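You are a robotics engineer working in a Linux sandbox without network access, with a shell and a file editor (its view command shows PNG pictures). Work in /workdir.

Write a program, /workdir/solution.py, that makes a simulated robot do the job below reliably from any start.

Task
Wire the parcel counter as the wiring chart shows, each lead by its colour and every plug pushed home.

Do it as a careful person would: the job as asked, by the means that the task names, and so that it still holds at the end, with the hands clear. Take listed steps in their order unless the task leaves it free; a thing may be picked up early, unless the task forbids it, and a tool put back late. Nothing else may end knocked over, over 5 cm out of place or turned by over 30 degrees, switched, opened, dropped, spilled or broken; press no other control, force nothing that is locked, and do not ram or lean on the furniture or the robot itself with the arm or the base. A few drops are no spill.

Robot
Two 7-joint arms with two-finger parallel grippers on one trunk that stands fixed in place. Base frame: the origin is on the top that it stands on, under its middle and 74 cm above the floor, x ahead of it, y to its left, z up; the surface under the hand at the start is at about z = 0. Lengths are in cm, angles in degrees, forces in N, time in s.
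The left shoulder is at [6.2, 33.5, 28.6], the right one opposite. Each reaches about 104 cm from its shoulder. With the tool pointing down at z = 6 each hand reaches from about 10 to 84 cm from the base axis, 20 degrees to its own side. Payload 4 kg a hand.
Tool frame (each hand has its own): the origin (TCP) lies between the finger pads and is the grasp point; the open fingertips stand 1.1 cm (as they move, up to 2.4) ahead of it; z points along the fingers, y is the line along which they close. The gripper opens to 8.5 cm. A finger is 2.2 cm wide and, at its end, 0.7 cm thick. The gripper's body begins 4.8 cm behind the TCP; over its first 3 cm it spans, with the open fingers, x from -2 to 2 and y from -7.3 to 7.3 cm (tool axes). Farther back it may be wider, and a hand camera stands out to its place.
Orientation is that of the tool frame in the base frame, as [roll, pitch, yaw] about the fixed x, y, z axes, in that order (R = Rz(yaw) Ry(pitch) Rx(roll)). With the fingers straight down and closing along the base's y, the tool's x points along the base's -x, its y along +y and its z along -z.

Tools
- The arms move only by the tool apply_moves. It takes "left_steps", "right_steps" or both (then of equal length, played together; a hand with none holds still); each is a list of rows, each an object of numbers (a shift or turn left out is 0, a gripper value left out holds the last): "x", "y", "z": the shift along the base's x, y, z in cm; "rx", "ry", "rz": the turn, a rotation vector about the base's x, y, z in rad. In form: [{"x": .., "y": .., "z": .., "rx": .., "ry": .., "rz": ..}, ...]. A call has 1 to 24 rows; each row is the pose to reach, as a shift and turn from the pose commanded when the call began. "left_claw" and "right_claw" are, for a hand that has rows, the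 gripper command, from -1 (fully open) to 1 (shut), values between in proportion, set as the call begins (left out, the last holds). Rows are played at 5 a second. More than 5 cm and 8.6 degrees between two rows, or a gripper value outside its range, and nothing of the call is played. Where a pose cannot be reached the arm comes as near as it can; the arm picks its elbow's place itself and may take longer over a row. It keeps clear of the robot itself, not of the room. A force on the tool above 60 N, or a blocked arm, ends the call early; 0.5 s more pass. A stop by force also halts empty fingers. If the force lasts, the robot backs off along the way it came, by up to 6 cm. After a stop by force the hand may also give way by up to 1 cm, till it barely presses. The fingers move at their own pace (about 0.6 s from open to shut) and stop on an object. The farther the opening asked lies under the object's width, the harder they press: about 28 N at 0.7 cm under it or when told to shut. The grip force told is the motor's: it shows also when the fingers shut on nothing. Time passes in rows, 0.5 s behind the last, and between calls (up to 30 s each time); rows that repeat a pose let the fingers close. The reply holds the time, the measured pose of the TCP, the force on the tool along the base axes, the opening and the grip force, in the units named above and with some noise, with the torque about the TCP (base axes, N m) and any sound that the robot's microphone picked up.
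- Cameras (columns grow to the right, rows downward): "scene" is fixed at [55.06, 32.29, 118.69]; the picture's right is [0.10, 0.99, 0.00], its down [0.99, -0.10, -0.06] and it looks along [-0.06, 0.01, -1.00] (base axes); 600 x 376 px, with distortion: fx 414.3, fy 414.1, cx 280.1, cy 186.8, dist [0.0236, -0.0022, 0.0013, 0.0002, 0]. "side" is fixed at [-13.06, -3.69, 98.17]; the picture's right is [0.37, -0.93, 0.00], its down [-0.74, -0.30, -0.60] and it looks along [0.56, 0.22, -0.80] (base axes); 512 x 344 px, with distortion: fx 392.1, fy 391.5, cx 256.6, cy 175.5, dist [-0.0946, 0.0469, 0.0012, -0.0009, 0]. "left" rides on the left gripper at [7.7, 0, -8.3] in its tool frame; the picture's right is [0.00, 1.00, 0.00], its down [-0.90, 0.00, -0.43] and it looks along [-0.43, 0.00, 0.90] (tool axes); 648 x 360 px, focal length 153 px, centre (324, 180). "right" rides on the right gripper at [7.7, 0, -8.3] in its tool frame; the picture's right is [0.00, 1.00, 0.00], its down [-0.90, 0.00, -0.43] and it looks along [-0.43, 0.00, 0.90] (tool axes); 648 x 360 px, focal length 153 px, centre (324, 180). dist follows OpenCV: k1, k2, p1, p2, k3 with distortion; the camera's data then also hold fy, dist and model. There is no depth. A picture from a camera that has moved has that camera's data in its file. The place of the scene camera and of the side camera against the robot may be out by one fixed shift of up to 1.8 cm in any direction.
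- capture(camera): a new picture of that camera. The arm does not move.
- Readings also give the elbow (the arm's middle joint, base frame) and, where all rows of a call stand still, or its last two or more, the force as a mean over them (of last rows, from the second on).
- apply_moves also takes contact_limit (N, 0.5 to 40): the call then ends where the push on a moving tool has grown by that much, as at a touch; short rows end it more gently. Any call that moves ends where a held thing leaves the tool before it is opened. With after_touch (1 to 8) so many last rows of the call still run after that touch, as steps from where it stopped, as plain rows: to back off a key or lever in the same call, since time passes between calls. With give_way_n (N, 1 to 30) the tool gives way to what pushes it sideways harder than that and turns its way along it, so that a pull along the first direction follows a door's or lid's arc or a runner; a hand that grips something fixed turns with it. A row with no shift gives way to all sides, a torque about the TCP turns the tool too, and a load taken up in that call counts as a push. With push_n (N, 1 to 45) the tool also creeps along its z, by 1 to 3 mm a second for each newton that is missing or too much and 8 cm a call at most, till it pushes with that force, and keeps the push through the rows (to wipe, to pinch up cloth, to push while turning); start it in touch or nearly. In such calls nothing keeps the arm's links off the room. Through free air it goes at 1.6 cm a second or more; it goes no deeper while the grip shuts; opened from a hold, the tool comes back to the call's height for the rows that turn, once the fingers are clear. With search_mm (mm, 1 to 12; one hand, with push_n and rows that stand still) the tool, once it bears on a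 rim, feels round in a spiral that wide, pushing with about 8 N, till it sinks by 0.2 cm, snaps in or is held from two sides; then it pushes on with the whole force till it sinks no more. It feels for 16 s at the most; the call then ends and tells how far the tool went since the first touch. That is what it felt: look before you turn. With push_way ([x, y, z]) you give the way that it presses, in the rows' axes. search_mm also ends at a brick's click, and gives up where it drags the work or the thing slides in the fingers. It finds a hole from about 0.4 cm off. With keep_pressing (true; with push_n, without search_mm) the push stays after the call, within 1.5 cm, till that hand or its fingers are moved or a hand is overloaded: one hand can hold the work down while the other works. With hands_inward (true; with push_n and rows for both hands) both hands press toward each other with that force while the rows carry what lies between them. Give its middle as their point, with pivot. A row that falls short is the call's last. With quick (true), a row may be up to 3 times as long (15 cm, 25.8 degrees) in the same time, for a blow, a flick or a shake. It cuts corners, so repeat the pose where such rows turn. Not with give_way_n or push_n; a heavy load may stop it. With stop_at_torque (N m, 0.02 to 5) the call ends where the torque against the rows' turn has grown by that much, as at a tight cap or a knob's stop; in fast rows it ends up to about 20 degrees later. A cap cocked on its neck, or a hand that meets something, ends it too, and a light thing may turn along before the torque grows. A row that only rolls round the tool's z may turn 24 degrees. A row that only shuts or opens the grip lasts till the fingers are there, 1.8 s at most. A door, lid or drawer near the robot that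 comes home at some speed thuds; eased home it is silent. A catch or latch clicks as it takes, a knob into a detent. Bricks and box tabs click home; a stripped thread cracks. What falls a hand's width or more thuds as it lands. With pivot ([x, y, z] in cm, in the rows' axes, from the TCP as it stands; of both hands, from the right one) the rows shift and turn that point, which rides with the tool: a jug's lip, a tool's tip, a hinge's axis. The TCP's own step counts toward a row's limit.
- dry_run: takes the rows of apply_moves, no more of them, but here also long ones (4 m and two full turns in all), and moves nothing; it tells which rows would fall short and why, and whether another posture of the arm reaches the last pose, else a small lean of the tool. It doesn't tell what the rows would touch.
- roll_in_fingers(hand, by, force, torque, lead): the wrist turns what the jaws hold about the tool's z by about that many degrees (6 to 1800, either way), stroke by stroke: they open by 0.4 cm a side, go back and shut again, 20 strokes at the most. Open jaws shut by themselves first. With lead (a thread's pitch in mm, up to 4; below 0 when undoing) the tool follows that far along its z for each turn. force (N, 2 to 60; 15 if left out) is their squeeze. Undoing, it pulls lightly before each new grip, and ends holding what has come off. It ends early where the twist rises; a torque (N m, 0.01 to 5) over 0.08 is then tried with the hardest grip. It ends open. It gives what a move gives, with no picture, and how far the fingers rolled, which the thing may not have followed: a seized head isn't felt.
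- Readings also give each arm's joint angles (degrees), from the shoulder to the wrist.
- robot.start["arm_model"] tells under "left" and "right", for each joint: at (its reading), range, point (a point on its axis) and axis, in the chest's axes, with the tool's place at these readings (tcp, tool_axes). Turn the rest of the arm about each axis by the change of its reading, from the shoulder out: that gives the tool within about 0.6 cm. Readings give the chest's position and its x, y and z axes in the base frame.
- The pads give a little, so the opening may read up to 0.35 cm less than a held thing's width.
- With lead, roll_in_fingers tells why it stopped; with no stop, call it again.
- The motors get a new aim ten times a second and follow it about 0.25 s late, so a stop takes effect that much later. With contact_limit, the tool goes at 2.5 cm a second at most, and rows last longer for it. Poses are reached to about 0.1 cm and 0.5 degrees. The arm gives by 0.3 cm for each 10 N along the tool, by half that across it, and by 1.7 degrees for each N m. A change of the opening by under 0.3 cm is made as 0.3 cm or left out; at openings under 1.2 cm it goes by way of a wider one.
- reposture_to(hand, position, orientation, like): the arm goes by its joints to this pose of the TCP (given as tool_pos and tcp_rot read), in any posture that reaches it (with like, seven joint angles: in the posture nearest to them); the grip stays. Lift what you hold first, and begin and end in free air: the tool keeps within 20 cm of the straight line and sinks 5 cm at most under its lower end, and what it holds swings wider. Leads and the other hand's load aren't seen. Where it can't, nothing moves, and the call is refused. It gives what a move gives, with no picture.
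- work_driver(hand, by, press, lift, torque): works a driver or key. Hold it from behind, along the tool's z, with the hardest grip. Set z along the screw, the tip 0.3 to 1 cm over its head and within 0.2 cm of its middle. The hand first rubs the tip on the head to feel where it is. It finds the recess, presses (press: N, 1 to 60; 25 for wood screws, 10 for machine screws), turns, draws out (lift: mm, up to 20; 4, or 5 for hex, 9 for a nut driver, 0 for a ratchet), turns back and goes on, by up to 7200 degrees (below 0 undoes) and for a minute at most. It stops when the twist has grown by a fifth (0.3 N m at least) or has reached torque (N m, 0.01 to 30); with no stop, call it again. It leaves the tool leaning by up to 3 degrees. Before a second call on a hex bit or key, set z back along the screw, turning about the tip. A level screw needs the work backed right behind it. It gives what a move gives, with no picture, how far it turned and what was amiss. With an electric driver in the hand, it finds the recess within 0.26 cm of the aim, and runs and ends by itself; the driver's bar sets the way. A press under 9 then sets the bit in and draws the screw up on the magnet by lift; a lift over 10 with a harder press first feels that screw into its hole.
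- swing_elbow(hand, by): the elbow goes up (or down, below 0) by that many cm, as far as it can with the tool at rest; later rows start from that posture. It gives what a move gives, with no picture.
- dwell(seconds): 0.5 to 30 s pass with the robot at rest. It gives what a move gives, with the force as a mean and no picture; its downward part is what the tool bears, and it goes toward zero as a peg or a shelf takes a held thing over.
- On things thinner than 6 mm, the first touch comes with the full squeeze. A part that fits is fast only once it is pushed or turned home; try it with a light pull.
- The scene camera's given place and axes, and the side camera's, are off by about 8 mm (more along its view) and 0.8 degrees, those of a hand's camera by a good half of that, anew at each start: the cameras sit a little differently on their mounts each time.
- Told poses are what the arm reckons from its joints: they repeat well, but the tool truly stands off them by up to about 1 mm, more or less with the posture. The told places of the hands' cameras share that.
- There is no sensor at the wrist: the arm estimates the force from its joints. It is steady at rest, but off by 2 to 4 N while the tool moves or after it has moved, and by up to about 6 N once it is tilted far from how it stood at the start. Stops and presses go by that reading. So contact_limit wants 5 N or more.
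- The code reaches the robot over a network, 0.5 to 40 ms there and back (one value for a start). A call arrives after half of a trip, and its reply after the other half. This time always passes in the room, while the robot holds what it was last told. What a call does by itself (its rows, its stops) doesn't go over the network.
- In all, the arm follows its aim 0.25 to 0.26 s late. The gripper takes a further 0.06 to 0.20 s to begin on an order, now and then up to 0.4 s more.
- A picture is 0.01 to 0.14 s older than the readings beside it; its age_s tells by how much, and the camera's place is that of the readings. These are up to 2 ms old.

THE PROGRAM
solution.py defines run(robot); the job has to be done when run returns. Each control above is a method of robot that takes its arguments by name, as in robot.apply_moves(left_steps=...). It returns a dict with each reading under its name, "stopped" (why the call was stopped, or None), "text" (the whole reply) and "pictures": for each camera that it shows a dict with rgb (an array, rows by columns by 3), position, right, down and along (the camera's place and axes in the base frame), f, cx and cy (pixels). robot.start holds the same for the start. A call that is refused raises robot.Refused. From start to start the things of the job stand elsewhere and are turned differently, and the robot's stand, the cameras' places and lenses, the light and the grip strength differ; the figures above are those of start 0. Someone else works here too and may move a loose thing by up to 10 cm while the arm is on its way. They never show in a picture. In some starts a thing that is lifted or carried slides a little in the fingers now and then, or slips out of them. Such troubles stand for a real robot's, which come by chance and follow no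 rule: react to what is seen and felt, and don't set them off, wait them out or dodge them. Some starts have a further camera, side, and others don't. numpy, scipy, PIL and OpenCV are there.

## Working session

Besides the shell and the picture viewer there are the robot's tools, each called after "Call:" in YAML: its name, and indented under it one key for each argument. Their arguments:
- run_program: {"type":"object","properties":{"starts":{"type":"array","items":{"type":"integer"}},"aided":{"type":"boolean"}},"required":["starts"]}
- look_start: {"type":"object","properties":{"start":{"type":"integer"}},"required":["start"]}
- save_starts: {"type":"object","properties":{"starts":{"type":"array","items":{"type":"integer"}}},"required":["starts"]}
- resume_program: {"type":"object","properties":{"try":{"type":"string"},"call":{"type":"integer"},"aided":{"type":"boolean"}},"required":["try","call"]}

Start 0 reads:
t: 0.0
left_tool_pos: [43.27, 45.93, 36.5]
left_tcp_rot: [179.9, 0.1, -179.9]
left_contact_force: [0.0, 0.0, 0.0]
left_moment: [0.0, 0.0, 0.0]
left_finger_gap: 8.53
left_finger_force: 0.0
left_joint angles: [21.9, 14.2, 54.2, 84.7, -11.4, 86.8, -148.0]
left_elbow: [16.3, 29.73, 69.28]
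right_tool_pos: [37.38, -33.52, 24.41]
right_tcp_rot: [-180.0, 0.0, -179.9]
right_contact_force: [0.0, 0.0, 0.0]
right_moment: [0.0, 0.0, 0.0]
right_finger_gap: 8.53
right_finger_force: 0.0
right_joint angles: [-118.2, -33.4, -82.0, 112.1, -34.2, 75.9, -132.8]
right_elbow: [16.2, -11.62, 63.4]
chest position: [0.01, -0.0, 28.57]
chest axes: [[1.0, 0.0, 0.0], [0.0, 1.0, 0.0], [0.0, 0.0, 1.0]]
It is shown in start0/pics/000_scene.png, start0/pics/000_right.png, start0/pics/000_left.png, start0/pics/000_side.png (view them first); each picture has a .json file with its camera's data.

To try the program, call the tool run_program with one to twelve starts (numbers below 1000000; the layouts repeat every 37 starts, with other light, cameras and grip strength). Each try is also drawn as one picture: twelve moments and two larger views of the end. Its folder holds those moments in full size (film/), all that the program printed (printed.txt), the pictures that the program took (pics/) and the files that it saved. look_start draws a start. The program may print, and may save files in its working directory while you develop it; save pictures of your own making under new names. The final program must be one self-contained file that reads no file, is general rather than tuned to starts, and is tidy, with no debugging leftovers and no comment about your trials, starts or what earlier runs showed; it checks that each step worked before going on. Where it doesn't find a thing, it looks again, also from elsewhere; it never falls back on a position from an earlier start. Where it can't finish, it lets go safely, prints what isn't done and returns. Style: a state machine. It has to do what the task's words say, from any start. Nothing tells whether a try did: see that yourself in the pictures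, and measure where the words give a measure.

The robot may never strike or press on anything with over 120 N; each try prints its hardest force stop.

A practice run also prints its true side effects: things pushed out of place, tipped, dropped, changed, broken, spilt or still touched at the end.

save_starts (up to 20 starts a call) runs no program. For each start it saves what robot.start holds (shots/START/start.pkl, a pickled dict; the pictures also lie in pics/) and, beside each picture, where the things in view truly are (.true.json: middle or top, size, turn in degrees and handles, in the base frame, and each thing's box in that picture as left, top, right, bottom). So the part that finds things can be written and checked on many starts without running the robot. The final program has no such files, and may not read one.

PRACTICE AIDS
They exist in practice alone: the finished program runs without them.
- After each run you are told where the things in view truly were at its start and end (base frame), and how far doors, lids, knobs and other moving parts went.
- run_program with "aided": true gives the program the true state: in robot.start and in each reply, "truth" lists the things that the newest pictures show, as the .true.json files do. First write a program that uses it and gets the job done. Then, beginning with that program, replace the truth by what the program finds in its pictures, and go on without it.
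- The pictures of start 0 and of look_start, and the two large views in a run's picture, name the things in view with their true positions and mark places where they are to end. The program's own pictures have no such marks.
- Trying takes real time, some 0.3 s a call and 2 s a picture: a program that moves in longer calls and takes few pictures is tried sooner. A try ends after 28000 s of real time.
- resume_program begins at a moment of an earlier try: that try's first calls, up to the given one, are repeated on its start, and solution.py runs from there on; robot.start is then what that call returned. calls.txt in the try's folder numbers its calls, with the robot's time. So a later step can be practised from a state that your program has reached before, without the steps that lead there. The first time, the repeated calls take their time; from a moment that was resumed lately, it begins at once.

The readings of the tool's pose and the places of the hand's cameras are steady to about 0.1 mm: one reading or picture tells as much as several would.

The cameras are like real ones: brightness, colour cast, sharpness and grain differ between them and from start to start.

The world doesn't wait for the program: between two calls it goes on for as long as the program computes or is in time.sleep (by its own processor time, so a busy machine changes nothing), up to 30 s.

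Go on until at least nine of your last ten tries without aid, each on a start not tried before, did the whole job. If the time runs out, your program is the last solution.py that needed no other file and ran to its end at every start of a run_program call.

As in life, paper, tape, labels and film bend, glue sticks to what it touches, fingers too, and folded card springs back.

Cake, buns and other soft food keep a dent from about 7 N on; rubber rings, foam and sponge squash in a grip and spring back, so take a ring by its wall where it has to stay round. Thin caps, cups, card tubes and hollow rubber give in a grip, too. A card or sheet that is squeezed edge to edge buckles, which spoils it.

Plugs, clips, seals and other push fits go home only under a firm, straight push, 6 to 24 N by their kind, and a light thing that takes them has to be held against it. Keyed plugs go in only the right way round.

```bash
cd /workdir; ls -laR . | head -50; cat start0/pics/*.json; nproc; python3 -V
```

```text
.:
total 16
drwxr-xr-x  4 agent agent 4096 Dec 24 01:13 .
drwxr-xr-x 22 root  root  4096 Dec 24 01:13 ..
drwxr-xr-x  2 agent agent 4096 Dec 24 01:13 pics
drwxr-xr-x  3 agent agent 4096 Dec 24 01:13 start0

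./pics:
total 8
drwxr-xr-x 2 agent agent 4096 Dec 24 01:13 .
drwxr-xr-x 4 agent agent 4096 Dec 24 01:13 ..

./start0:
total 12
drwxr-xr-x 3 agent agent 4096 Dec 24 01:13 .
drwxr-xr-x 4 agent agent 4096 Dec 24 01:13 ..
drwxr-xr-x 2 agent agent 4096 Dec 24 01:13 pics

./start0/pics:
total 1216
drwxr-xr-x 2 agent agent   4096 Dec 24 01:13 .
drwxr-xr-x 3 agent agent   4096 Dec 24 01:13 ..
-rw-r--r-- 1 agent agent    191 Jan  1  1970 000_left.json
-rw-r--r-- 1 agent agent 328913 Jan  1  1970 000_left.png
-rw-r--r-- 1 agent agent    189 Jan  1  1970 000_right.json
-rw-r--r-- 1 agent agent 295288 Jan  1  1970 000_right.png
-rw-r--r-- 1 agent agent    271 Jan  1  1970 000_scene.json
-rw-r--r-- 1 agent agent 316276 Jan  1  1970 000_scene.png
-rw-r--r-- 1 agent agent    275 Jan  1  1970 000_side.json
-rw-r--r-- 1 agent agent 267077 Jan  1  1970 000_side.png
{"position": [35.51, 45.9, 44.66], "right": [-0.0025, 1.0, 0.0026], "down": [0.9025, 0.0012, 0.4308], "along": [0.4308, 0.0034, -0.9025], "f": 153.1, "cx": 324.0, "cy": 180.0, "age_s": 0.037}{"position": [29.77, -33.49, 32.8], "right": [-0.0021, 1.0, 0.0], "down": [0.9027, 0.0019, 0.4305], "along": [0.4305, 0.0009, -0.9027], "f": 153.1, "cx": 324.0, "cy": 180.0, "age_s": 0.049}{"position": [55.06, 32.29, 118.69], "right": [0.1041, 0.9946, 0.0], "down": [0.9926, -0.1039, -0.0627], "along": [-0.0624, 0.0065, -0.998], "f": 414.3, "cx": 280.1, "cy": 186.8, "fy": 414.1, "dist": [0.0236, -0.0022, 0.0013, 0.0002, 0], "model": "radial", "age_s": 0.06}{"position": [-13.06, -3.69, 98.17], "right": [0.3727, -0.9279, 0.0], "down": [-0.7426, -0.2983, -0.5996], "along": [0.5564, 0.2235, -0.8003], "f": 392.1, "cx": 256.6, "cy": 175.5, "fy": 391.5, "dist": [-0.0946, 0.0469, 0.0012, -0.0009, 0], "model": "radial", "age_s": 0.085}2
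Python 3.13.15
```

View /workdir/start0/pics/000_scene.png

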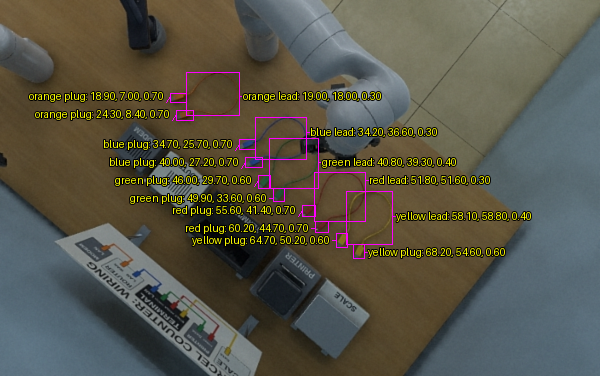

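View /workdir/start0/pics/000_right.png

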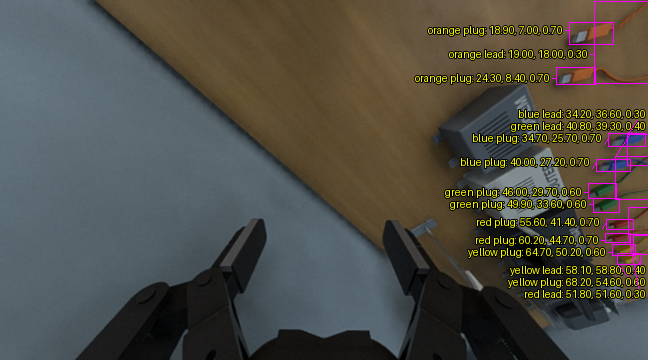

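View /workdir/start0/pics/000_left.png

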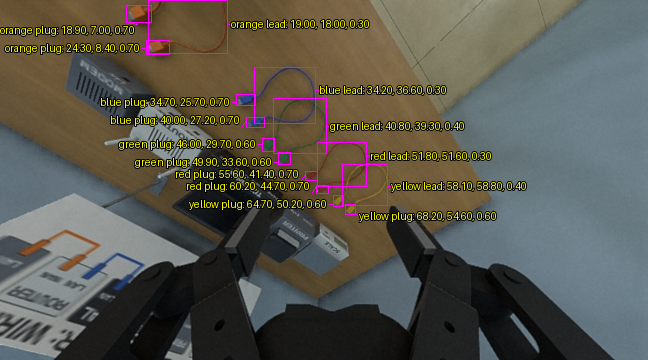

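View /workdir/start0/pics/000_side.png

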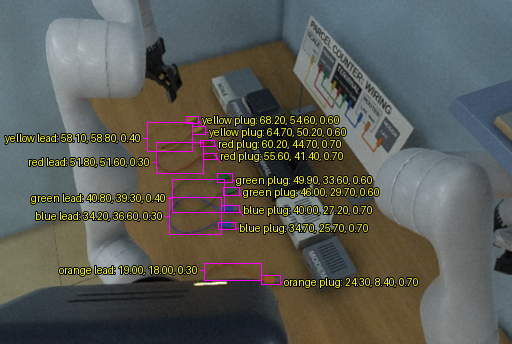

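Call:
save_starts:
  starts: [0,1,2,3,4,5,6,7,8,9,10,11,12,13,14,15,16,17,18,19]

```text
shots/0: start.pkl, pics/000_scene.true.json, pics/000_right.true.json, pics/000_left.true.json, pics/000_side.true.json
shots/1: start.pkl, pics/000_scene.true.json, pics/000_right.true.json, pics/000_left.true.json, pics/000_side.true.json
shots/2: start.pkl, pics/000_scene.true.json, pics/000_right.true.json, pics/000_left.true.json, pics/000_side.true.json
shots/3: start.pkl, pics/000_scene.true.json, pics/000_right.true.json, pics/000_left.true.json, pics/000_side.true.json
shots/4: start.pkl, pics/000_scene.true.json, pics/000_right.true.json, pics/000_left.true.json, pics/000_side.true.json
shots/5: start.pkl, pics/000_scene.true.json, pics/000_right.true.json, pics/000_left.true.json, pics/000_side.true.json
shots/6: start.pkl, pics/000_scene.true.json, pics/000_right.true.json, pics/000_left.true.json, pics/000_side.true.json
shots/7: start.pkl, pics/000_scene.true.json, pics/000_right.true.json, pics/000_left.true.json, pics/000_side.true.json
shots/8: start.pkl, pics/000_scene.true.json, pics/000_right.true.json, pics/000_left.true.json, pics/000_side.true.json
shots/9: start.pkl, pics/000_scene.true.json, pics/000_right.true.json, pics/000_left.true.json, pics/000_side.true.json
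shots/10: start.pkl, pics/000_scene.true.json, pics/000_right.true.json, pics/000_left.true.json, pics/000_side.true.json
shots/11: start.pkl, pics/000_scene.true.json, pics/000_right.true.json, pics/000_left.true.json, pics/000_side.true.json
shots/12: start.pkl, pics/000_scene.true.json, pics/000_right.true.json, pics/000_left.true.json, pics/000_side.true.json
shots/13: start.pkl, pics/000_scene.true.json, pics/000_right.true.json, pics/000_left.true.json, pics/000_side.true.json
shots/14: start.pkl, pics/000_scene.true.json, pics/000_right.true.json, pics/000_left.true.json, pics/000_side.true.json
shots/15: start.pkl, pics/000_scene.true.json, pics/000_right.true.json, pics/000_left.true.json, pics/000_side.true.json
shots/16: start.pkl, pics/000_scene.true.json, pics/000_right.true.json, pics/000_left.true.json, pics/000_side.true.json
shots/17: start.pkl, pics/000_scene.true.json, pics/000_right.true.json, pics/000_left.true.json, pics/000_side.true.json
shots/18: start.pkl, pics/000_scene.true.json, pics/000_right.true.json, pics/000_left.true.json, pics/000_side.true.json
shots/19: start.pkl, pics/000_scene.true.json, pics/000_right.true.json, pics/000_left.true.json, pics/000_side.true.json
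```

Call:
save_starts:
  starts: [20,21,22,23,24,25,26,27,28,29,30,31,32,33,34,35,36]

```text
shots/20: start.pkl, pics/000_scene.true.json, pics/000_right.true.json, pics/000_left.true.json, pics/000_side.true.json
shots/21: start.pkl, pics/000_scene.true.json, pics/000_right.true.json, pics/000_left.true.json, pics/000_side.true.json
shots/22: start.pkl, pics/000_scene.true.json, pics/000_right.true.json, pics/000_left.true.json, pics/000_side.true.json
shots/23: start.pkl, pics/000_scene.true.json, pics/000_right.true.json, pics/000_left.true.json, pics/000_side.true.json
shots/24: start.pkl, pics/000_scene.true.json, pics/000_right.true.json, pics/000_left.true.json, pics/000_side.true.json
shots/25: start.pkl, pics/000_scene.true.json, pics/000_right.true.json, pics/000_left.true.json, pics/000_side.true.json
shots/26: start.pkl, pics/000_scene.true.json, pics/000_right.true.json, pics/000_left.true.json, pics/000_side.true.json
shots/27: start.pkl, pics/000_scene.true.json, pics/000_right.true.json, pics/000_left.true.json, pics/000_side.true.json
shots/28: start.pkl, pics/000_scene.true.json, pics/000_right.true.json, pics/000_left.true.json, pics/000_side.true.json
shots/29: start.pkl, pics/000_scene.true.json, pics/000_right.true.json, pics/000_left.true.json, pics/000_side.true.json
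shots/30: start.pkl, pics/000_scene.true.json, pics/000_right.true.json, pics/000_left.true.json, pics/000_side.true.json
shots/31: start.pkl, pics/000_scene.true.json, pics/000_right.true.json, pics/000_left.true.json, pics/000_side.true.json
shots/32: start.pkl, pics/000_scene.true.json, pics/000_right.true.json, pics/000_left.true.json, pics/000_side.true.json
shots/33: start.pkl, pics/000_scene.true.json, pics/000_right.true.json, pics/000_left.true.json, pics/000_side.true.json
shots/34: start.pkl, pics/000_scene.true.json, pics/000_right.true.json, pics/000_left.true.json, pics/000_side.true.json
shots/35: start.pkl, pics/000_scene.true.json, pics/000_right.true.json, pics/000_left.true.json, pics/000_side.true.json
shots/36: start.pkl, pics/000_scene.true.json, pics/000_right.true.json, pics/000_left.true.json, pics/000_side.true.json
```

```bash
cd /workdir; ls -la shots/0 shots/0/pics; cat shots/0/pics/000_scene.true.json; python3 -c "
import pickle
d=pickle.load(open('shots/0/start.pkl','rb'))
for k,v in d.items():
    if k=='pictures':
        for c,p in v.items(): print(c,{a:(b if a!='rgb' else b.shape) for a,b in p.items()})
    else: print(k,repr(v))
"; pip list 2>/dev/null; free -g
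```

```text
shots/0:
total 2564
drwxr-xr-x  3 agent agent    4096 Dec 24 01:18 .
drwxr-xr-x 39 agent agent    4096 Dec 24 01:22 ..
drwxr-xr-x  2 agent agent    4096 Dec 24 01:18 pics
-rw-r--r--  1 agent agent 2610087 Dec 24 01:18 start.pkl

shots/0/pics:
total 1208
drwxr-xr-x 2 agent agent   4096 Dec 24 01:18 .
drwxr-xr-x 3 agent agent   4096 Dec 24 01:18 ..
-rw-r--r-- 1 agent agent    191 Jan  1  1970 000_left.json
-rw-r--r-- 1 agent agent 321356 Jan  1  1970 000_left.png
-rw-r--r-- 1 agent agent   2535 Jan  1  1970 000_left.true.json
-rw-r--r-- 1 agent agent    189 Jan  1  1970 000_right.json
-rw-r--r-- 1 agent agent 288076 Jan  1  1970 000_right.png
-rw-r--r-- 1 agent agent   2539 Jan  1  1970 000_right.true.json
-rw-r--r-- 1 agent agent    271 Jan  1  1970 000_scene.json
-rw-r--r-- 1 agent agent 314278 Jan  1  1970 000_scene.png
-rw-r--r-- 1 agent agent   2544 Jan  1  1970 000_scene.true.json
-rw-r--r-- 1 agent agent    275 Jan  1  1970 000_side.json
-rw-r--r-- 1 agent agent 264098 Jan  1  1970 000_side.png
-rw-r--r-- 1 agent agent   2517 Jan  1  1970 000_side.true.json
{"time_s": 0.0, "things": [{"name": "yellow lead", "centre": [58.1, 58.8, 0.4], "corners": [[56.9, 65.1, 0.2], [51.8, 58.1, 0.6], [63.1, 51.4, 0.6], [66.6, 55.8, 0.6]], "top_z": 0.7, "box": [346, 191, 392, 244]}, {"name": "yellow plug", "centre": [68.2, 54.6, 0.6], "size": [1.8, 1.2, 4.5], "yaw": -125.0, "tilt": 90, "foot_top_z": [0.0, 1.2], "box": [353, 244, 364, 258]}, {"name": "yellow plug", "centre": [64.7, 50.2, 0.6], "size": [1.8, 1.2, 4.5], "yaw": -128.0, "tilt": 90, "foot_top_z": [0.0, 1.2], "box": [336, 233, 347, 247]}, {"name": "red lead", "centre": [51.8, 51.6, 0.3], "corners": [[50.5, 57.9, 0.2], [45.5, 50.3, 0.2], [54.5, 43.1, 0.7], [57.8, 52.4, 0.2]], "top_z": 0.7, "box": [314, 172, 365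, 221]}, {"name": "red plug", "centre": [60.2, 44.7, 0.7], "size": [1.3, 1.3, 4.6], "yaw": -146.0, "tilt": 90, "foot_top_z": [0.0, 1.3], "box": [315, 221, 328, 232]}, {"name": "red plug", "centre": [55.6, 41.4, 0.7], "size": [1.3, 1.3, 4.6], "yaw": -145.0, "tilt": 90, "foot_top_z": [0.0, 1.3], "box": [302, 205, 315, 216]}, {"name": "green lead", "centre": [40.8, 39.3, 0.4], "corners": [[40.0, 45.7, 0.3], [34.5, 40.4, 0.5], [44.5, 31.1, 0.6], [48.4, 35.1, 0.6]], "top_z": 0.6, "box": [269, 138, 318, 188]}, {"name": "green plug", "centre": [49.9, 33.6, 0.6], "size": [1.8, 1.2, 4.5], "yaw": -134.0, "tilt": 90, "foot_top_z": [0.0, 1.2], "box": [273, 188, 284, 201]}, {"name": "green plug", "centre": [46.0, 29.7, 0.6], "size": [1.8, 1.2, 4.5], "yaw": -135.0, "tilt": 90, "foot_top_z": [0.0, 1.2], "box": [258, 175, 270, 188]}, {"name": "blue lead", "centre": [34.2, 36.6, 0.3], "corners": [[28.7, 40.2, 0.2], [34.0, 27.9, 0.7], [39.3, 29.3, 0.8], [37.6, 42.1, 0.2]], "top_z": 0.8, "box": [255, 117, 306, 159]}, {"name": "blue plug", "centre": [40.0, 27.2, 0.7], "size": [1.6, 1.4, 4.9], "yaw": -162.0, "tilt": 89, "foot_top_z": [0.0, 1.5], "box": [245, 157, 262, 167]}, {"name": "blue plug", "centre": [34.7, 25.7, 0.7], "size": [1.6, 1.4, 4.9], "yaw": -163.0, "tilt": 90, "foot_top_z": [0.0, 1.4], "box": [239, 139, 255, 149]}, {"name": "orange lead", "centre": [19.0, 18.0, 0.3], "corners": [[13.5, 21.3, 0.2], [18.4, 9.2, 0.7], [23.8, 10.6, 0.7], [21.8, 23.7, 0.2]], "top_z": 0.7, "box": [186, 72, 239, 115]}, {"name": "orange plug", "centre": [24.3, 8.4, 0.7], "size": [1.6, 1.4, 4.9], "yaw": -166.0, "tilt": 90, "foot_top_z": [0.0, 1.4], "box": [176, 110, 193, 120]}, {"name": "orange plug", "centre": [18.9, 7.0, 0.7], "size": [1.6, 1.4, 4.9], "yaw": -165.0, "tilt": 90, "foot_top_z": [0.0, 1.4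], "box": [170, 93, 186, 102]}]}stopped None
text 't: 0.0\nleft_tool_pos: [43.27, 45.93, 36.5]\nleft_tcp_rot: [179.9, 0.1, -179.9]\nleft_contact_force: [0.0, 0.0, 0.0]\nleft_moment: [0.0, 0.0, 0.0]\nleft_finger_gap: 8.53\nleft_finger_force: 0.0\nleft_joint angles: [21.9, 14.2, 54.2, 84.7, -11.4, 86.8, -148.0]\nleft_elbow: [16.3, 29.73, 69.28]\nright_tool_pos: [37.38, -33.52, 24.41]\nright_tcp_rot: [-180.0, 0.0, -179.9]\nright_contact_force: [0.0, 0.0, 0.0]\nright_moment: [0.0, 0.0, 0.0]\nright_finger_gap: 8.53\nright_finger_force: 0.0\nright_joint angles: [-118.2, -33.4, -82.0, 112.1, -34.2, 75.9, -132.8]\nright_elbow: [16.2, -11.62, 63.4]\nchest position: [0.01, -0.0, 28.57]\nchest axes: [[1.0, 0.0, 0.0], [0.0, 1.0, 0.0], [0.0, 0.0, 1.0]]'
t 0.0
left_tool_pos [43.27, 45.93, 36.5]
left_tcp_rot [179.9, 0.1, -179.9]
left_contact_force [0.0, 0.0, 0.0]
left_moment [0.0, 0.0, 0.0]
left_finger_gap 8.53
left_finger_force 0.0
left_joint angles [21.9, 14.2, 54.2, 84.7, -11.4, 86.8, -148.0]
left_elbow [16.3, 29.73, 69.28]
right_tool_pos [37.38, -33.52, 24.41]
right_tcp_rot [-180.0, 0.0, -179.9]
right_contact_force [0.0, 0.0, 0.0]
right_moment [0.0, 0.0, 0.0]
right_finger_gap 8.53
right_finger_force 0.0
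right_joint angles [-118.2, -33.4, -82.0, 112.1, -34.2, 75.9, -132.8]
right_elbow [16.2, -11.62, 63.4]
chest position [0.01, -0.0, 28.57]
chest axes [[1.0, 0.0, 0.0], [0.0, 1.0, 0.0], [0.0, 0.0, 1.0]]
scene {'position': array([ 55.06,  32.29, 118.69]), 'right': array([0.1041, 0.9946, 0.    ]), 'down': array([ 0.9926, -0.1039, -0.0627]), 'along': array([-0.0624,  0.0065, -0.998 ]), 'f': 414.3, 'cx': 280.1, 'cy': 186.8, 'fy': 414.1, 'dist': array([ 0.0236, -0.0022,  0.0013,  0.0002,  0.    ]), 'model': 'radial', 'age_s': 0.06, 'rgb': (376, 600, 3)}
right {'position': array([ 29.77, -33.49,  32.8 ]), 'right': array([-0.0021,  1.    ,  0.    ]), 'down': array([0.9027, 0.0019, 0.4305]), 'along': array([ 4.305e-01,  9.000e-04, -9.027e-01]), 'f': 153.1, 'cx': 324.0, 'cy': 180.0, 'age_s': 0.049, 'rgb': (360, 648, 3)}
left {'position': array([35.51, 45.9 , 44.66]), 'right': array([-0.0025,  1.    ,  0.0026]), 'down': array([0.9025, 0.0012, 0.4308]), 'along': array([ 0.4308,  0.0034, -0.9025]), 'f': 153.1, 'cx': 324.0, 'cy': 180.0, 'age_s': 0.037, 'rgb': (360, 648, 3)}
side {'position': array([-13.06,  -3.69,  98.17]), 'right': array([ 0.3727, -0.9279,  0.    ]), 'down': array([-0.7426, -0.2983, -0.5996]), 'along': array([ 0.5564,  0.2235, -0.8003]), 'f': 392.1, 'cx': 256.6, 'cy': 175.5, 'fy': 391.5, 'dist': array([-0.0946,  0.0469,  0.0012, -0.0009,  0.    ]), 'model': 'radial', 'age_s': 0.085, 'rgb': (344, 512, 3)}
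arm_model {'left': {'at': [21.87, 14.15, 54.23, 84.74, -11.37, 86.82, -148.0], 'range': [[-175.0, 175.0], [-126.0, 126.0], [-175.0, 175.0], [2.0, 145.0], [-175.0, 175.0], [-117.0, 117.0], [-175.0, 175.0]], 'point': [[6.0, 33.0, -12.83], [6.2, 33.5, 0.0], [11.21, 32.17, 20.4], [16.31, 29.73, 40.68], [34.26, 40.27, 39.44], [43.23, 45.88, 38.87], [43.25, 45.91, 22.13]], 'axis': [[0.0, 0.0, -1.0], [0.3725, 0.928, 0.0], [0.2269, -0.0911, 0.9696], [-0.5124, 0.8355, 0.1984], [0.8455, 0.5313, -0.0534], [-0.532, 0.8468, 0.0015], [0.001, 0.0025, -1.0]], 'slides': [False, False, False, False, False, False, False], 'tcp': [43.27, 45.94, 7.92], 'tool_axes': [[-1.0, -0.0025, -0.001], [-0.0025, 1.0, 0.0025], [0.001, 0.0025, -1.0]]}, 'right': {'at': [-118.21, -33.41, -82.03, 112.09, -34.24, 75.9, -132.76], 'range': [[-175.0, 175.0], [-126.0, 126.0], [-175.0, 175.0], [2.0, 145.0], [-175.0, 175.0], [-117.0, 117.0], [-175.0, 175.0]], 'point': [[6.0, -33.0, -12.83], [5.53, -32.75, 0.0], [10.44, -22.24, 17.57], [16.24, -11.61, 34.78], [30.33, -26.0, 29.36], [37.33, -33.52, 26.79], [37.36, -33.51, 10.04]], 'axis': [[0.0, 0.0, 1.0], [0.8812, -0.4727, 0.0], [-0.2603, -0.4852, -0.8348], [0.5131, 0.6629, -0.5453], [-0.66, 0.7108, 0.2432], [0.7329, 0.6803, 0.0006], [-0.0008, 0.0, 1.0]], 'slides': [False, False, False, False, False, False, False], 'tcp': [37.37, -33.51, -4.16], 'tool_axes': [[-1.0, -0.0019, -0.0008], [-0.0019, 1.0, 0.0], [0.0008, 0.0, -1.0]]}}
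               total        used        free      shared  buff/cache   available
Mem:               3           0           3           0           0           3
Swap:              0           0           0
```

```bash
cd /workdir; mkdir -p v; python3 -c "
import cv2,numpy as np,pickle
for g in range(0,37,9):
    ims=[]
    for s in range(g,g+9):
        if s>36: ims.append(np.zeros((400,640,3),np.uint8)); continue
        d=pickle.load(open(f'shots/{s}/start.pkl','rb'))
        im=d['pictures']['scene']['rgb'][:,:,::-1]
        print(s,[(c,p['rgb'].shape,p['f']) for c,p in d['pictures'].items()],d['left_tool_pos'],d['right_tool_pos'],d['chest position'], d['pictures']['scene']['position'])
        im=cv2.resize(im,(640,400)); cv2.putText(im,str(s),(5,25),0,1,(0,255,255),2); ims.append(im)
    cv2.imwrite(f'v/sc{g}.png',np.vstack([np.hstack(ims[i:i+3]) for i in (0,3,6)]))
"; python3 -c "import torch" ; python3 -c "import sklearn"; python3 -c "import cv2,scipy,numpy,PIL;print(cv2.__version__,scipy.__version__,numpy.__version__,PIL.__version__)"; which gcc g++ cc; python3 -c "help('modules')" 2>/dev/null | tr -s ' \n' ' '; fc-list | head
```

```text
0 [('scene', (376, 600, 3), 414.3), ('right', (360, 648, 3), 153.1), ('left', (360, 648, 3), 153.1), ('side', (344, 512, 3), 392.1)] [43.27, 45.93, 36.5] [37.38, -33.52, 24.41] [0.01, -0.0, 28.57] [ 55.06  32.29 118.69]
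1 [('scene', (376, 600, 3), 451.7), ('right', (360, 648, 3), 153.1), ('left', (360, 648, 3), 153.1), ('side', (344, 512, 3), 330.4)] [38.14, 52.14, 41.12] [37.4, -33.54, 24.45] [0.0, 0.01, 28.59] [ 19.56  30.63 120.98]
2 [('scene', (376, 600, 3), 478.2), ('right', (360, 648, 3), 153.1), ('left', (360, 648, 3), 153.1), ('side', (344, 512, 3), 417.7)] [37.31, 50.55, 33.8] [37.41, -33.53, 24.41] [0.0, 0.0, 28.59] [ 12.78  20.86 116.64]
3 [('scene', (376, 600, 3), 446.7), ('right', (360, 648, 3), 153.1), ('left', (360, 648, 3), 153.1), ('side', (344, 512, 3), 322.6)] [37.01, 50.62, 35.14] [37.38, -33.55, 24.42] [0.0, -0.01, 28.6] [ 26.04  40.73 120.37]
4 [('scene', (376, 600, 3), 440.9), ('right', (360, 648, 3), 153.1), ('left', (360, 648, 3), 153.1), ('side', (344, 512, 3), 322.0)] [39.53, 54.0, 39.41] [37.37, -33.59, 24.41] [-0.0, -0.02, 28.57] [ 36.45  15.73 121.23]
5 [('scene', (376, 600, 3), 431.8), ('right', (360, 648, 3), 153.1), ('left', (360, 648, 3), 153.1), ('side', (344, 512, 3), 424.2)] [54.33, -2.58, 30.75] [47.52, -52.62, 34.84] [0.02, -0.0, 28.58] [ 21.2  -99.73  36.63]
6 [('scene', (376, 600, 3), 450.7), ('right', (360, 648, 3), 153.1), ('left', (360, 648, 3), 153.1), ('side', (344, 512, 3), 424.2)] [43.1, 45.6, 33.58] [37.37, -33.59, 24.45] [0.01, -0.01, 28.59] [ 77.41  40.66 112.58]
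7 [('scene', (376, 600, 3), 450.2), ('right', (360, 648, 3), 153.1), ('left', (360, 648, 3), 153.1), ('side', (344, 512, 3), 424.2)] [36.19, 51.41, 34.48] [37.37, -33.51, 24.46] [-0.0, 0.01, 28.59] [ 11.05  33.08 117.56]
8 [('scene', (376, 600, 3), 396.0), ('right', (360, 648, 3), 153.1), ('left', (360, 648, 3), 153.1), ('side', (344, 512, 3), 331.0)] [38.47, 44.38, 31.36] [37.38, -33.57, 24.4] [0.01, -0.0, 28.6] [ 40.8   45.86 119.83]
9 [('scene', (376, 600, 3), 528.9), ('right', (360, 648, 3), 153.1), ('left', (360, 648, 3), 153.1), ('side', (344, 512, 3), 401.5)] [36.74, 50.85, 34.2] [37.39, -33.54, 24.42] [-0.01, -0.0, 28.58] [-35.08 -27.75  53.6 ]
10 [('scene', (376, 600, 3), 522.5), ('right', (360, 648, 3), 153.1), ('left', (360, 648, 3), 153.1), ('side', (344, 512, 3), 424.2)] [39.86, 48.29, 39.45] [37.36, -33.51, 24.43] [-0.01, 0.01, 28.59] [-45.43 -19.54  36.27]
11 [('scene', (376, 600, 3), 344.0), ('right', (360, 648, 3), 153.1), ('left', (360, 648, 3), 153.1), ('side', (344, 512, 3), 383.6)] [37.86, 47.62, 36.23] [37.37, -33.54, 24.42] [-0.0, 0.01, 28.56] [ 48.64  59.99 115.52]
12 [('scene', (376, 600, 3), 406.8), ('right', (360, 648, 3), 153.1), ('left', (360, 648, 3), 153.1), ('side', (344, 512, 3), 424.2)] [41.09, 63.0, 31.76] [37.38, -33.5, 24.44] [-0.01, -0.01, 28.58] [ 34.45  46.81 118.8 ]
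13 [('scene', (376, 600, 3), 528.9), ('right', (360, 648, 3), 153.1), ('left', (360, 648, 3), 153.1), ('side', (344, 512, 3), 330.0)] [40.21, 44.06, 32.85] [37.39, -33.53, 24.43] [0.01, 0.03, 28.6] [-41.49 -22.9   43.44]
14 [('scene', (376, 600, 3), 495.6), ('right', (360, 648, 3), 153.1), ('left', (360, 648, 3), 153.1), ('side', (344, 512, 3), 402.5)] [38.43, 43.19, 30.74] [37.36, -33.5, 24.42] [-0.01, 0.01, 28.59] [-33.49 -29.21  55.6 ]
15 [('scene', (376, 600, 3), 502.3), ('right', (360, 648, 3), 153.1), ('left', (360, 648, 3), 153.1), ('side', (344, 512, 3), 294.6)] [35.28, 12.87, 39.49] [41.91, -18.97, 32.66] [0.0, -0.01, 28.57] [ 15.02 -85.74  52.24]
16 [('scene', (376, 600, 3), 463.2), ('right', (360, 648, 3), 153.1), ('left', (360, 648, 3), 153.1), ('side', (344, 512, 3), 263.3)] [33.63, 51.21, 41.63] [37.37, -33.53, 24.38] [0.01, -0.02, 28.58] [ 12.4   22.23 116.55]
17 [('scene', (376, 600, 3), 525.9), ('right', (360, 648, 3), 153.1), ('left', (360, 648, 3), 153.1), ('side', (344, 512, 3), 311.4)] [31.76, 33.18, 39.39] [37.44, -33.54, 24.43] [0.01, 0.0, 28.59] [-33.2  -25.87  60.94]
18 [('scene', (376, 600, 3), 487.8), ('right', (360, 648, 3), 153.1), ('left', (360, 648, 3), 153.1), ('side', (344, 512, 3), 366.0)] [38.19, 47.75, 39.62] [37.4, -33.51, 24.43] [-0.0, 0.01, 28.56] [-35.47 -34.03  47.19]
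19 [('scene', (376, 600, 3), 528.9), ('right', (360, 648, 3), 153.1), ('left', (360, 648, 3), 153.1), ('side', (344, 512, 3), 325.1)] [38.32, 43.27, 41.12] [37.36, -33.48, 24.42] [-0.0, 0.01, 28.59] [-44.79 -18.29  36.62]
20 [('scene', (376, 600, 3), 360.3), ('right', (360, 648, 3), 153.1), ('left', (360, 648, 3), 153.1), ('side', (344, 512, 3), 323.0)] [34.51, 52.4, 37.56] [37.41, -33.62, 24.42] [0.01, -0.01, 28.57] [ 54.57  62.56 116.83]
21 [('scene', (376, 600, 3), 357.9), ('right', (360, 648, 3), 153.1), ('left', (360, 648, 3), 153.1), ('side', (344, 512, 3), 424.2)] [40.27, 46.68, 37.17] [37.41, -33.55, 24.43] [-0.01, 0.0, 28.6] [ 50.56  52.17 112.7 ]
22 [('scene', (376, 600, 3), 481.0), ('right', (360, 648, 3), 153.1), ('left', (360, 648, 3), 153.1), ('side', (344, 512, 3), 424.2)] [42.31, 62.21, 30.95] [37.4, -33.59, 24.43] [0.0, 0.0, 28.58] [  5.41  16.92 112.98]
23 [('scene', (376, 600, 3), 471.4), ('right', (360, 648, 3), 153.1), ('left', (360, 648, 3), 153.1), ('side', (344, 512, 3), 336.1)] [36.48, 49.99, 32.53] [37.47, -33.51, 24.45] [-0.01, 0.01, 28.57] [ 32.04  40.92 124.99]
24 [('scene', (376, 600, 3), 528.9), ('right', (360, 648, 3), 153.1), ('left', (360, 648, 3), 153.1), ('side', (344, 512, 3), 370.2)] [38.91, 49.24, 38.44] [37.38, -33.52, 24.44] [-0.01, -0.01, 28.59] [-43.33 -18.76  45.26]
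25 [('scene', (376, 600, 3), 415.6), ('right', (360, 648, 3), 153.1), ('left', (360, 648, 3), 153.1), ('side', (344, 512, 3), 384.2)] [46.32, 59.08, 31.09] [37.33, -33.47, 24.42] [-0.02, 0.01, 28.58] [ 36.94  44.99 121.72]
26 [('scene', (376, 600, 3), 454.0), ('right', (360, 648, 3), 153.1), ('left', (360, 648, 3), 153.1), ('side', (344, 512, 3), 305.0)] [40.82, 47.62, 33.99] [37.35, -33.53, 24.4] [-0.02, 0.02, 28.56] [ 30.92  -7.01 116.02]
27 [('scene', (376, 600, 3), 472.1), ('right', (360, 648, 3), 153.1), ('left', (360, 648, 3), 153.1), ('side', (344, 512, 3), 327.6)] [36.09, 51.28, 36.52] [37.36, -33.55, 24.41] [0.01, 0.01, 28.57] [ 31.74  37.75 120.16]
28 [('scene', (376, 600, 3), 341.0), ('right', (360, 648, 3), 153.1), ('left', (360, 648, 3), 153.1), ('side', (344, 512, 3), 424.2)] [39.68, 47.59, 38.54] [37.4, -33.54, 24.42] [0.01, 0.01, 28.58] [ 49.24  56.11 116.59]
29 [('scene', (376, 600, 3), 347.0), ('right', (360, 648, 3), 153.1), ('left', (360, 648, 3), 153.1), ('side', (344, 512, 3), 422.3)] [38.1, 50.35, 41.36] [37.36, -33.5, 24.45] [0.0, 0.02, 28.59] [ 55.1   59.61 114.89]
30 [('scene', (376, 600, 3), 356.0), ('right', (360, 648, 3), 153.1), ('left', (360, 648, 3), 153.1), ('side', (344, 512, 3), 331.8)] [38.16, 49.73, 41.03] [37.4, -33.55, 24.44] [-0.02, 0.0, 28.58] [ 52.75  57.55 116.49]
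31 [('scene', (376, 600, 3), 450.3), ('right', (360, 648, 3), 153.1), ('left', (360, 648, 3), 153.1), ('side', (344, 512, 3), 379.0)] [37.04, 50.64, 40.03] [37.3, -33.54, 24.37] [0.0, -0.0, 28.57] [ 32.66  39.94 120.21]
32 [('scene', (376, 600, 3), 524.1), ('right', (360, 648, 3), 153.1), ('left', (360, 648, 3), 153.1), ('side', (344, 512, 3), 341.8)] [30.31, 45.09, 40.37] [37.38, -33.58, 24.42] [0.02, 0.01, 28.58] [-46.06 -14.04  40.54]
33 [('scene', (376, 600, 3), 452.5), ('right', (360, 648, 3), 153.1), ('left', (360, 648, 3), 153.1), ('side', (344, 512, 3), 424.2)] [42.53, 47.02, 31.75] [37.34, -33.47, 24.43] [0.0, -0.0, 28.56] [ 41.16  49.34 119.88]
34 [('scene', (376, 600, 3), 355.3), ('right', (360, 648, 3), 153.1), ('left', (360, 648, 3), 153.1), ('side', (344, 512, 3), 424.2)] [42.59, 17.25, 34.1] [35.35, -12.86, 41.21] [0.01, 0.01, 28.58] [ 14.22  -1.18 106.85]
35 [('scene', (376, 600, 3), 372.6), ('right', (360, 648, 3), 153.1), ('left', (360, 648, 3), 153.1), ('side', (344, 512, 3), 406.8)] [16.42, 65.32, 33.41] [37.41, -33.54, 24.42] [0.01, 0.01, 28.59] [ 43.74  67.37 118.83]
36 [('scene', (376, 600, 3), 476.9), ('right', (360, 648, 3), 153.1), ('left', (360, 648, 3), 153.1), ('side', (344, 512, 3), 424.2)] [32.67, 18.7, 37.88] [41.56, -19.7, 35.27] [0.0, -0.01, 28.59] [ 19.95 -85.73  34.06]
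4.12.0 1.16.1 2.3.5 12.3.0
 Please wait a moment while I gather a list of all available modules... OpenGL _stat fcntl readline PIL _statistics filecmp reprlib __future__ _string fileinput resource __hello__ _strptime fnmatch rlcompleter __phello__ _struct fractions robot_link _abc _suggestions fsspec runpy _aix_support _symtable ftplib sched _android_support _sysconfig functools scipy _apple_support _sysconfigdata__linux_x86_64-linux-gnu gc secrets _ast _testbuffer genericpath select _asyncio _testcapi getopt selectors _bisect _testclinic getpass shelve _blake2 _testclinic_limited gettext shlex _bz2 _testexternalinspection glfw shutil _codecs _testimportmultiple glob signal _codecs_cn _testinternalcapi graphlib site _codecs_hk _testlimitedcapi grp smtplib _codecs_iso2022 _testmultiphase gzip socket _codecs_jp _testsinglephase hashlib socketserver _codecs_kr _thread heapq sqlite3 _codecs_tw _threading_local hmac sre_compile _collections _tokenize html sre_constants _collections_abc _tracemalloc http sre_parse _colorize _typing idlelib ssl _compat_pickle _uuid imaplib stat _compression _warnings importlib statistics _contextvars _weakref importlib_resources string _csv _weakrefset inspect stringprep _ctypes _xxtestfuzz io struct _ctypes_test _zoneinfo ipaddress subprocess _curses abc itertools symtable _curses_panel absl json sys _datetime antigravity keyword sysconfig _dbm argparse linecache syslog _decimal array locale tabnanny _elementtree ast logging tarfile _functools asyncio lzma tempfile _gdbm atexit mailbox termios _hashlib base64 marshal test _heapq bdb math textwrap _imp binascii mimetypes this _interpchannels bisect mmap threading _interpqueues builtins modulefinder time _interpreters bz2 mujoco timeit _io cProfile multiprocessing tkinter _ios_support calendar netrc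 token _json cmath ntpath tokenize _locale cmd nturl2path tomllib _lsprof code numbers trace _lzma codecs numpy traceback _markupbase codeop opcode tracemalloc _md5 collections operator tty _multibytecodec colorsys optparse turtle _multiprocessing compileall os turtledemo _opcode concurrent pathlib types _opcode_metadata configparser pdb typing _operator contextlib pickle typing_extensions _osx_support contextvars pickletools unicodedata _pickle copy pkgutil unittest _posixshmem copyreg platform urllib _posixsubprocess csv plistlib uuid _py_abc ctypes poplib venv _pydatetime curses posix warnings _pydecimal cv2 posixpath wave _pyio dataclasses pprint weakref _pylong datetime profile webbrowser _pyrepl dbm pstats wsgiref _queue decimal pty xml _random difflib pwd xmlrpc _sha1 dis py_compile xxlimited _sha2 doctest pyclbr xxlimited_35 _sha3 email pydoc xxsubtype _signal encodings pydoc_data zipapp _sitebuiltins ensurepip pyexpat zipfile _socket enum queue zipimport _sqlite3 errno quopri zipp _sre etils random zlib _ssl faulthandler re zoneinfo Enter any module name to get more help. Or, type "modules spam" to search for modules whose name or summary contain the string "spam". Traceback (most recent call last):
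  File "<string>", line 1, in <module>
    import torch
ModuleNotFoundError: No module named 'torch'
Traceback (most recent call last):
  File "<string>", line 1, in <module>
    import sklearn
ModuleNotFoundError: No module named 'sklearn'
which: no gcc in (/usr/local/sbin:/usr/local/bin:/usr/sbin:/usr/bin:/sbin:/bin)
which: no g++ in (/usr/local/sbin:/usr/local/bin:/usr/sbin:/usr/bin:/sbin:/bin)
which: no cc in (/usr/local/sbin:/usr/local/bin:/usr/sbin:/usr/bin:/sbin:/bin)
bash: fc-list: command not found
```

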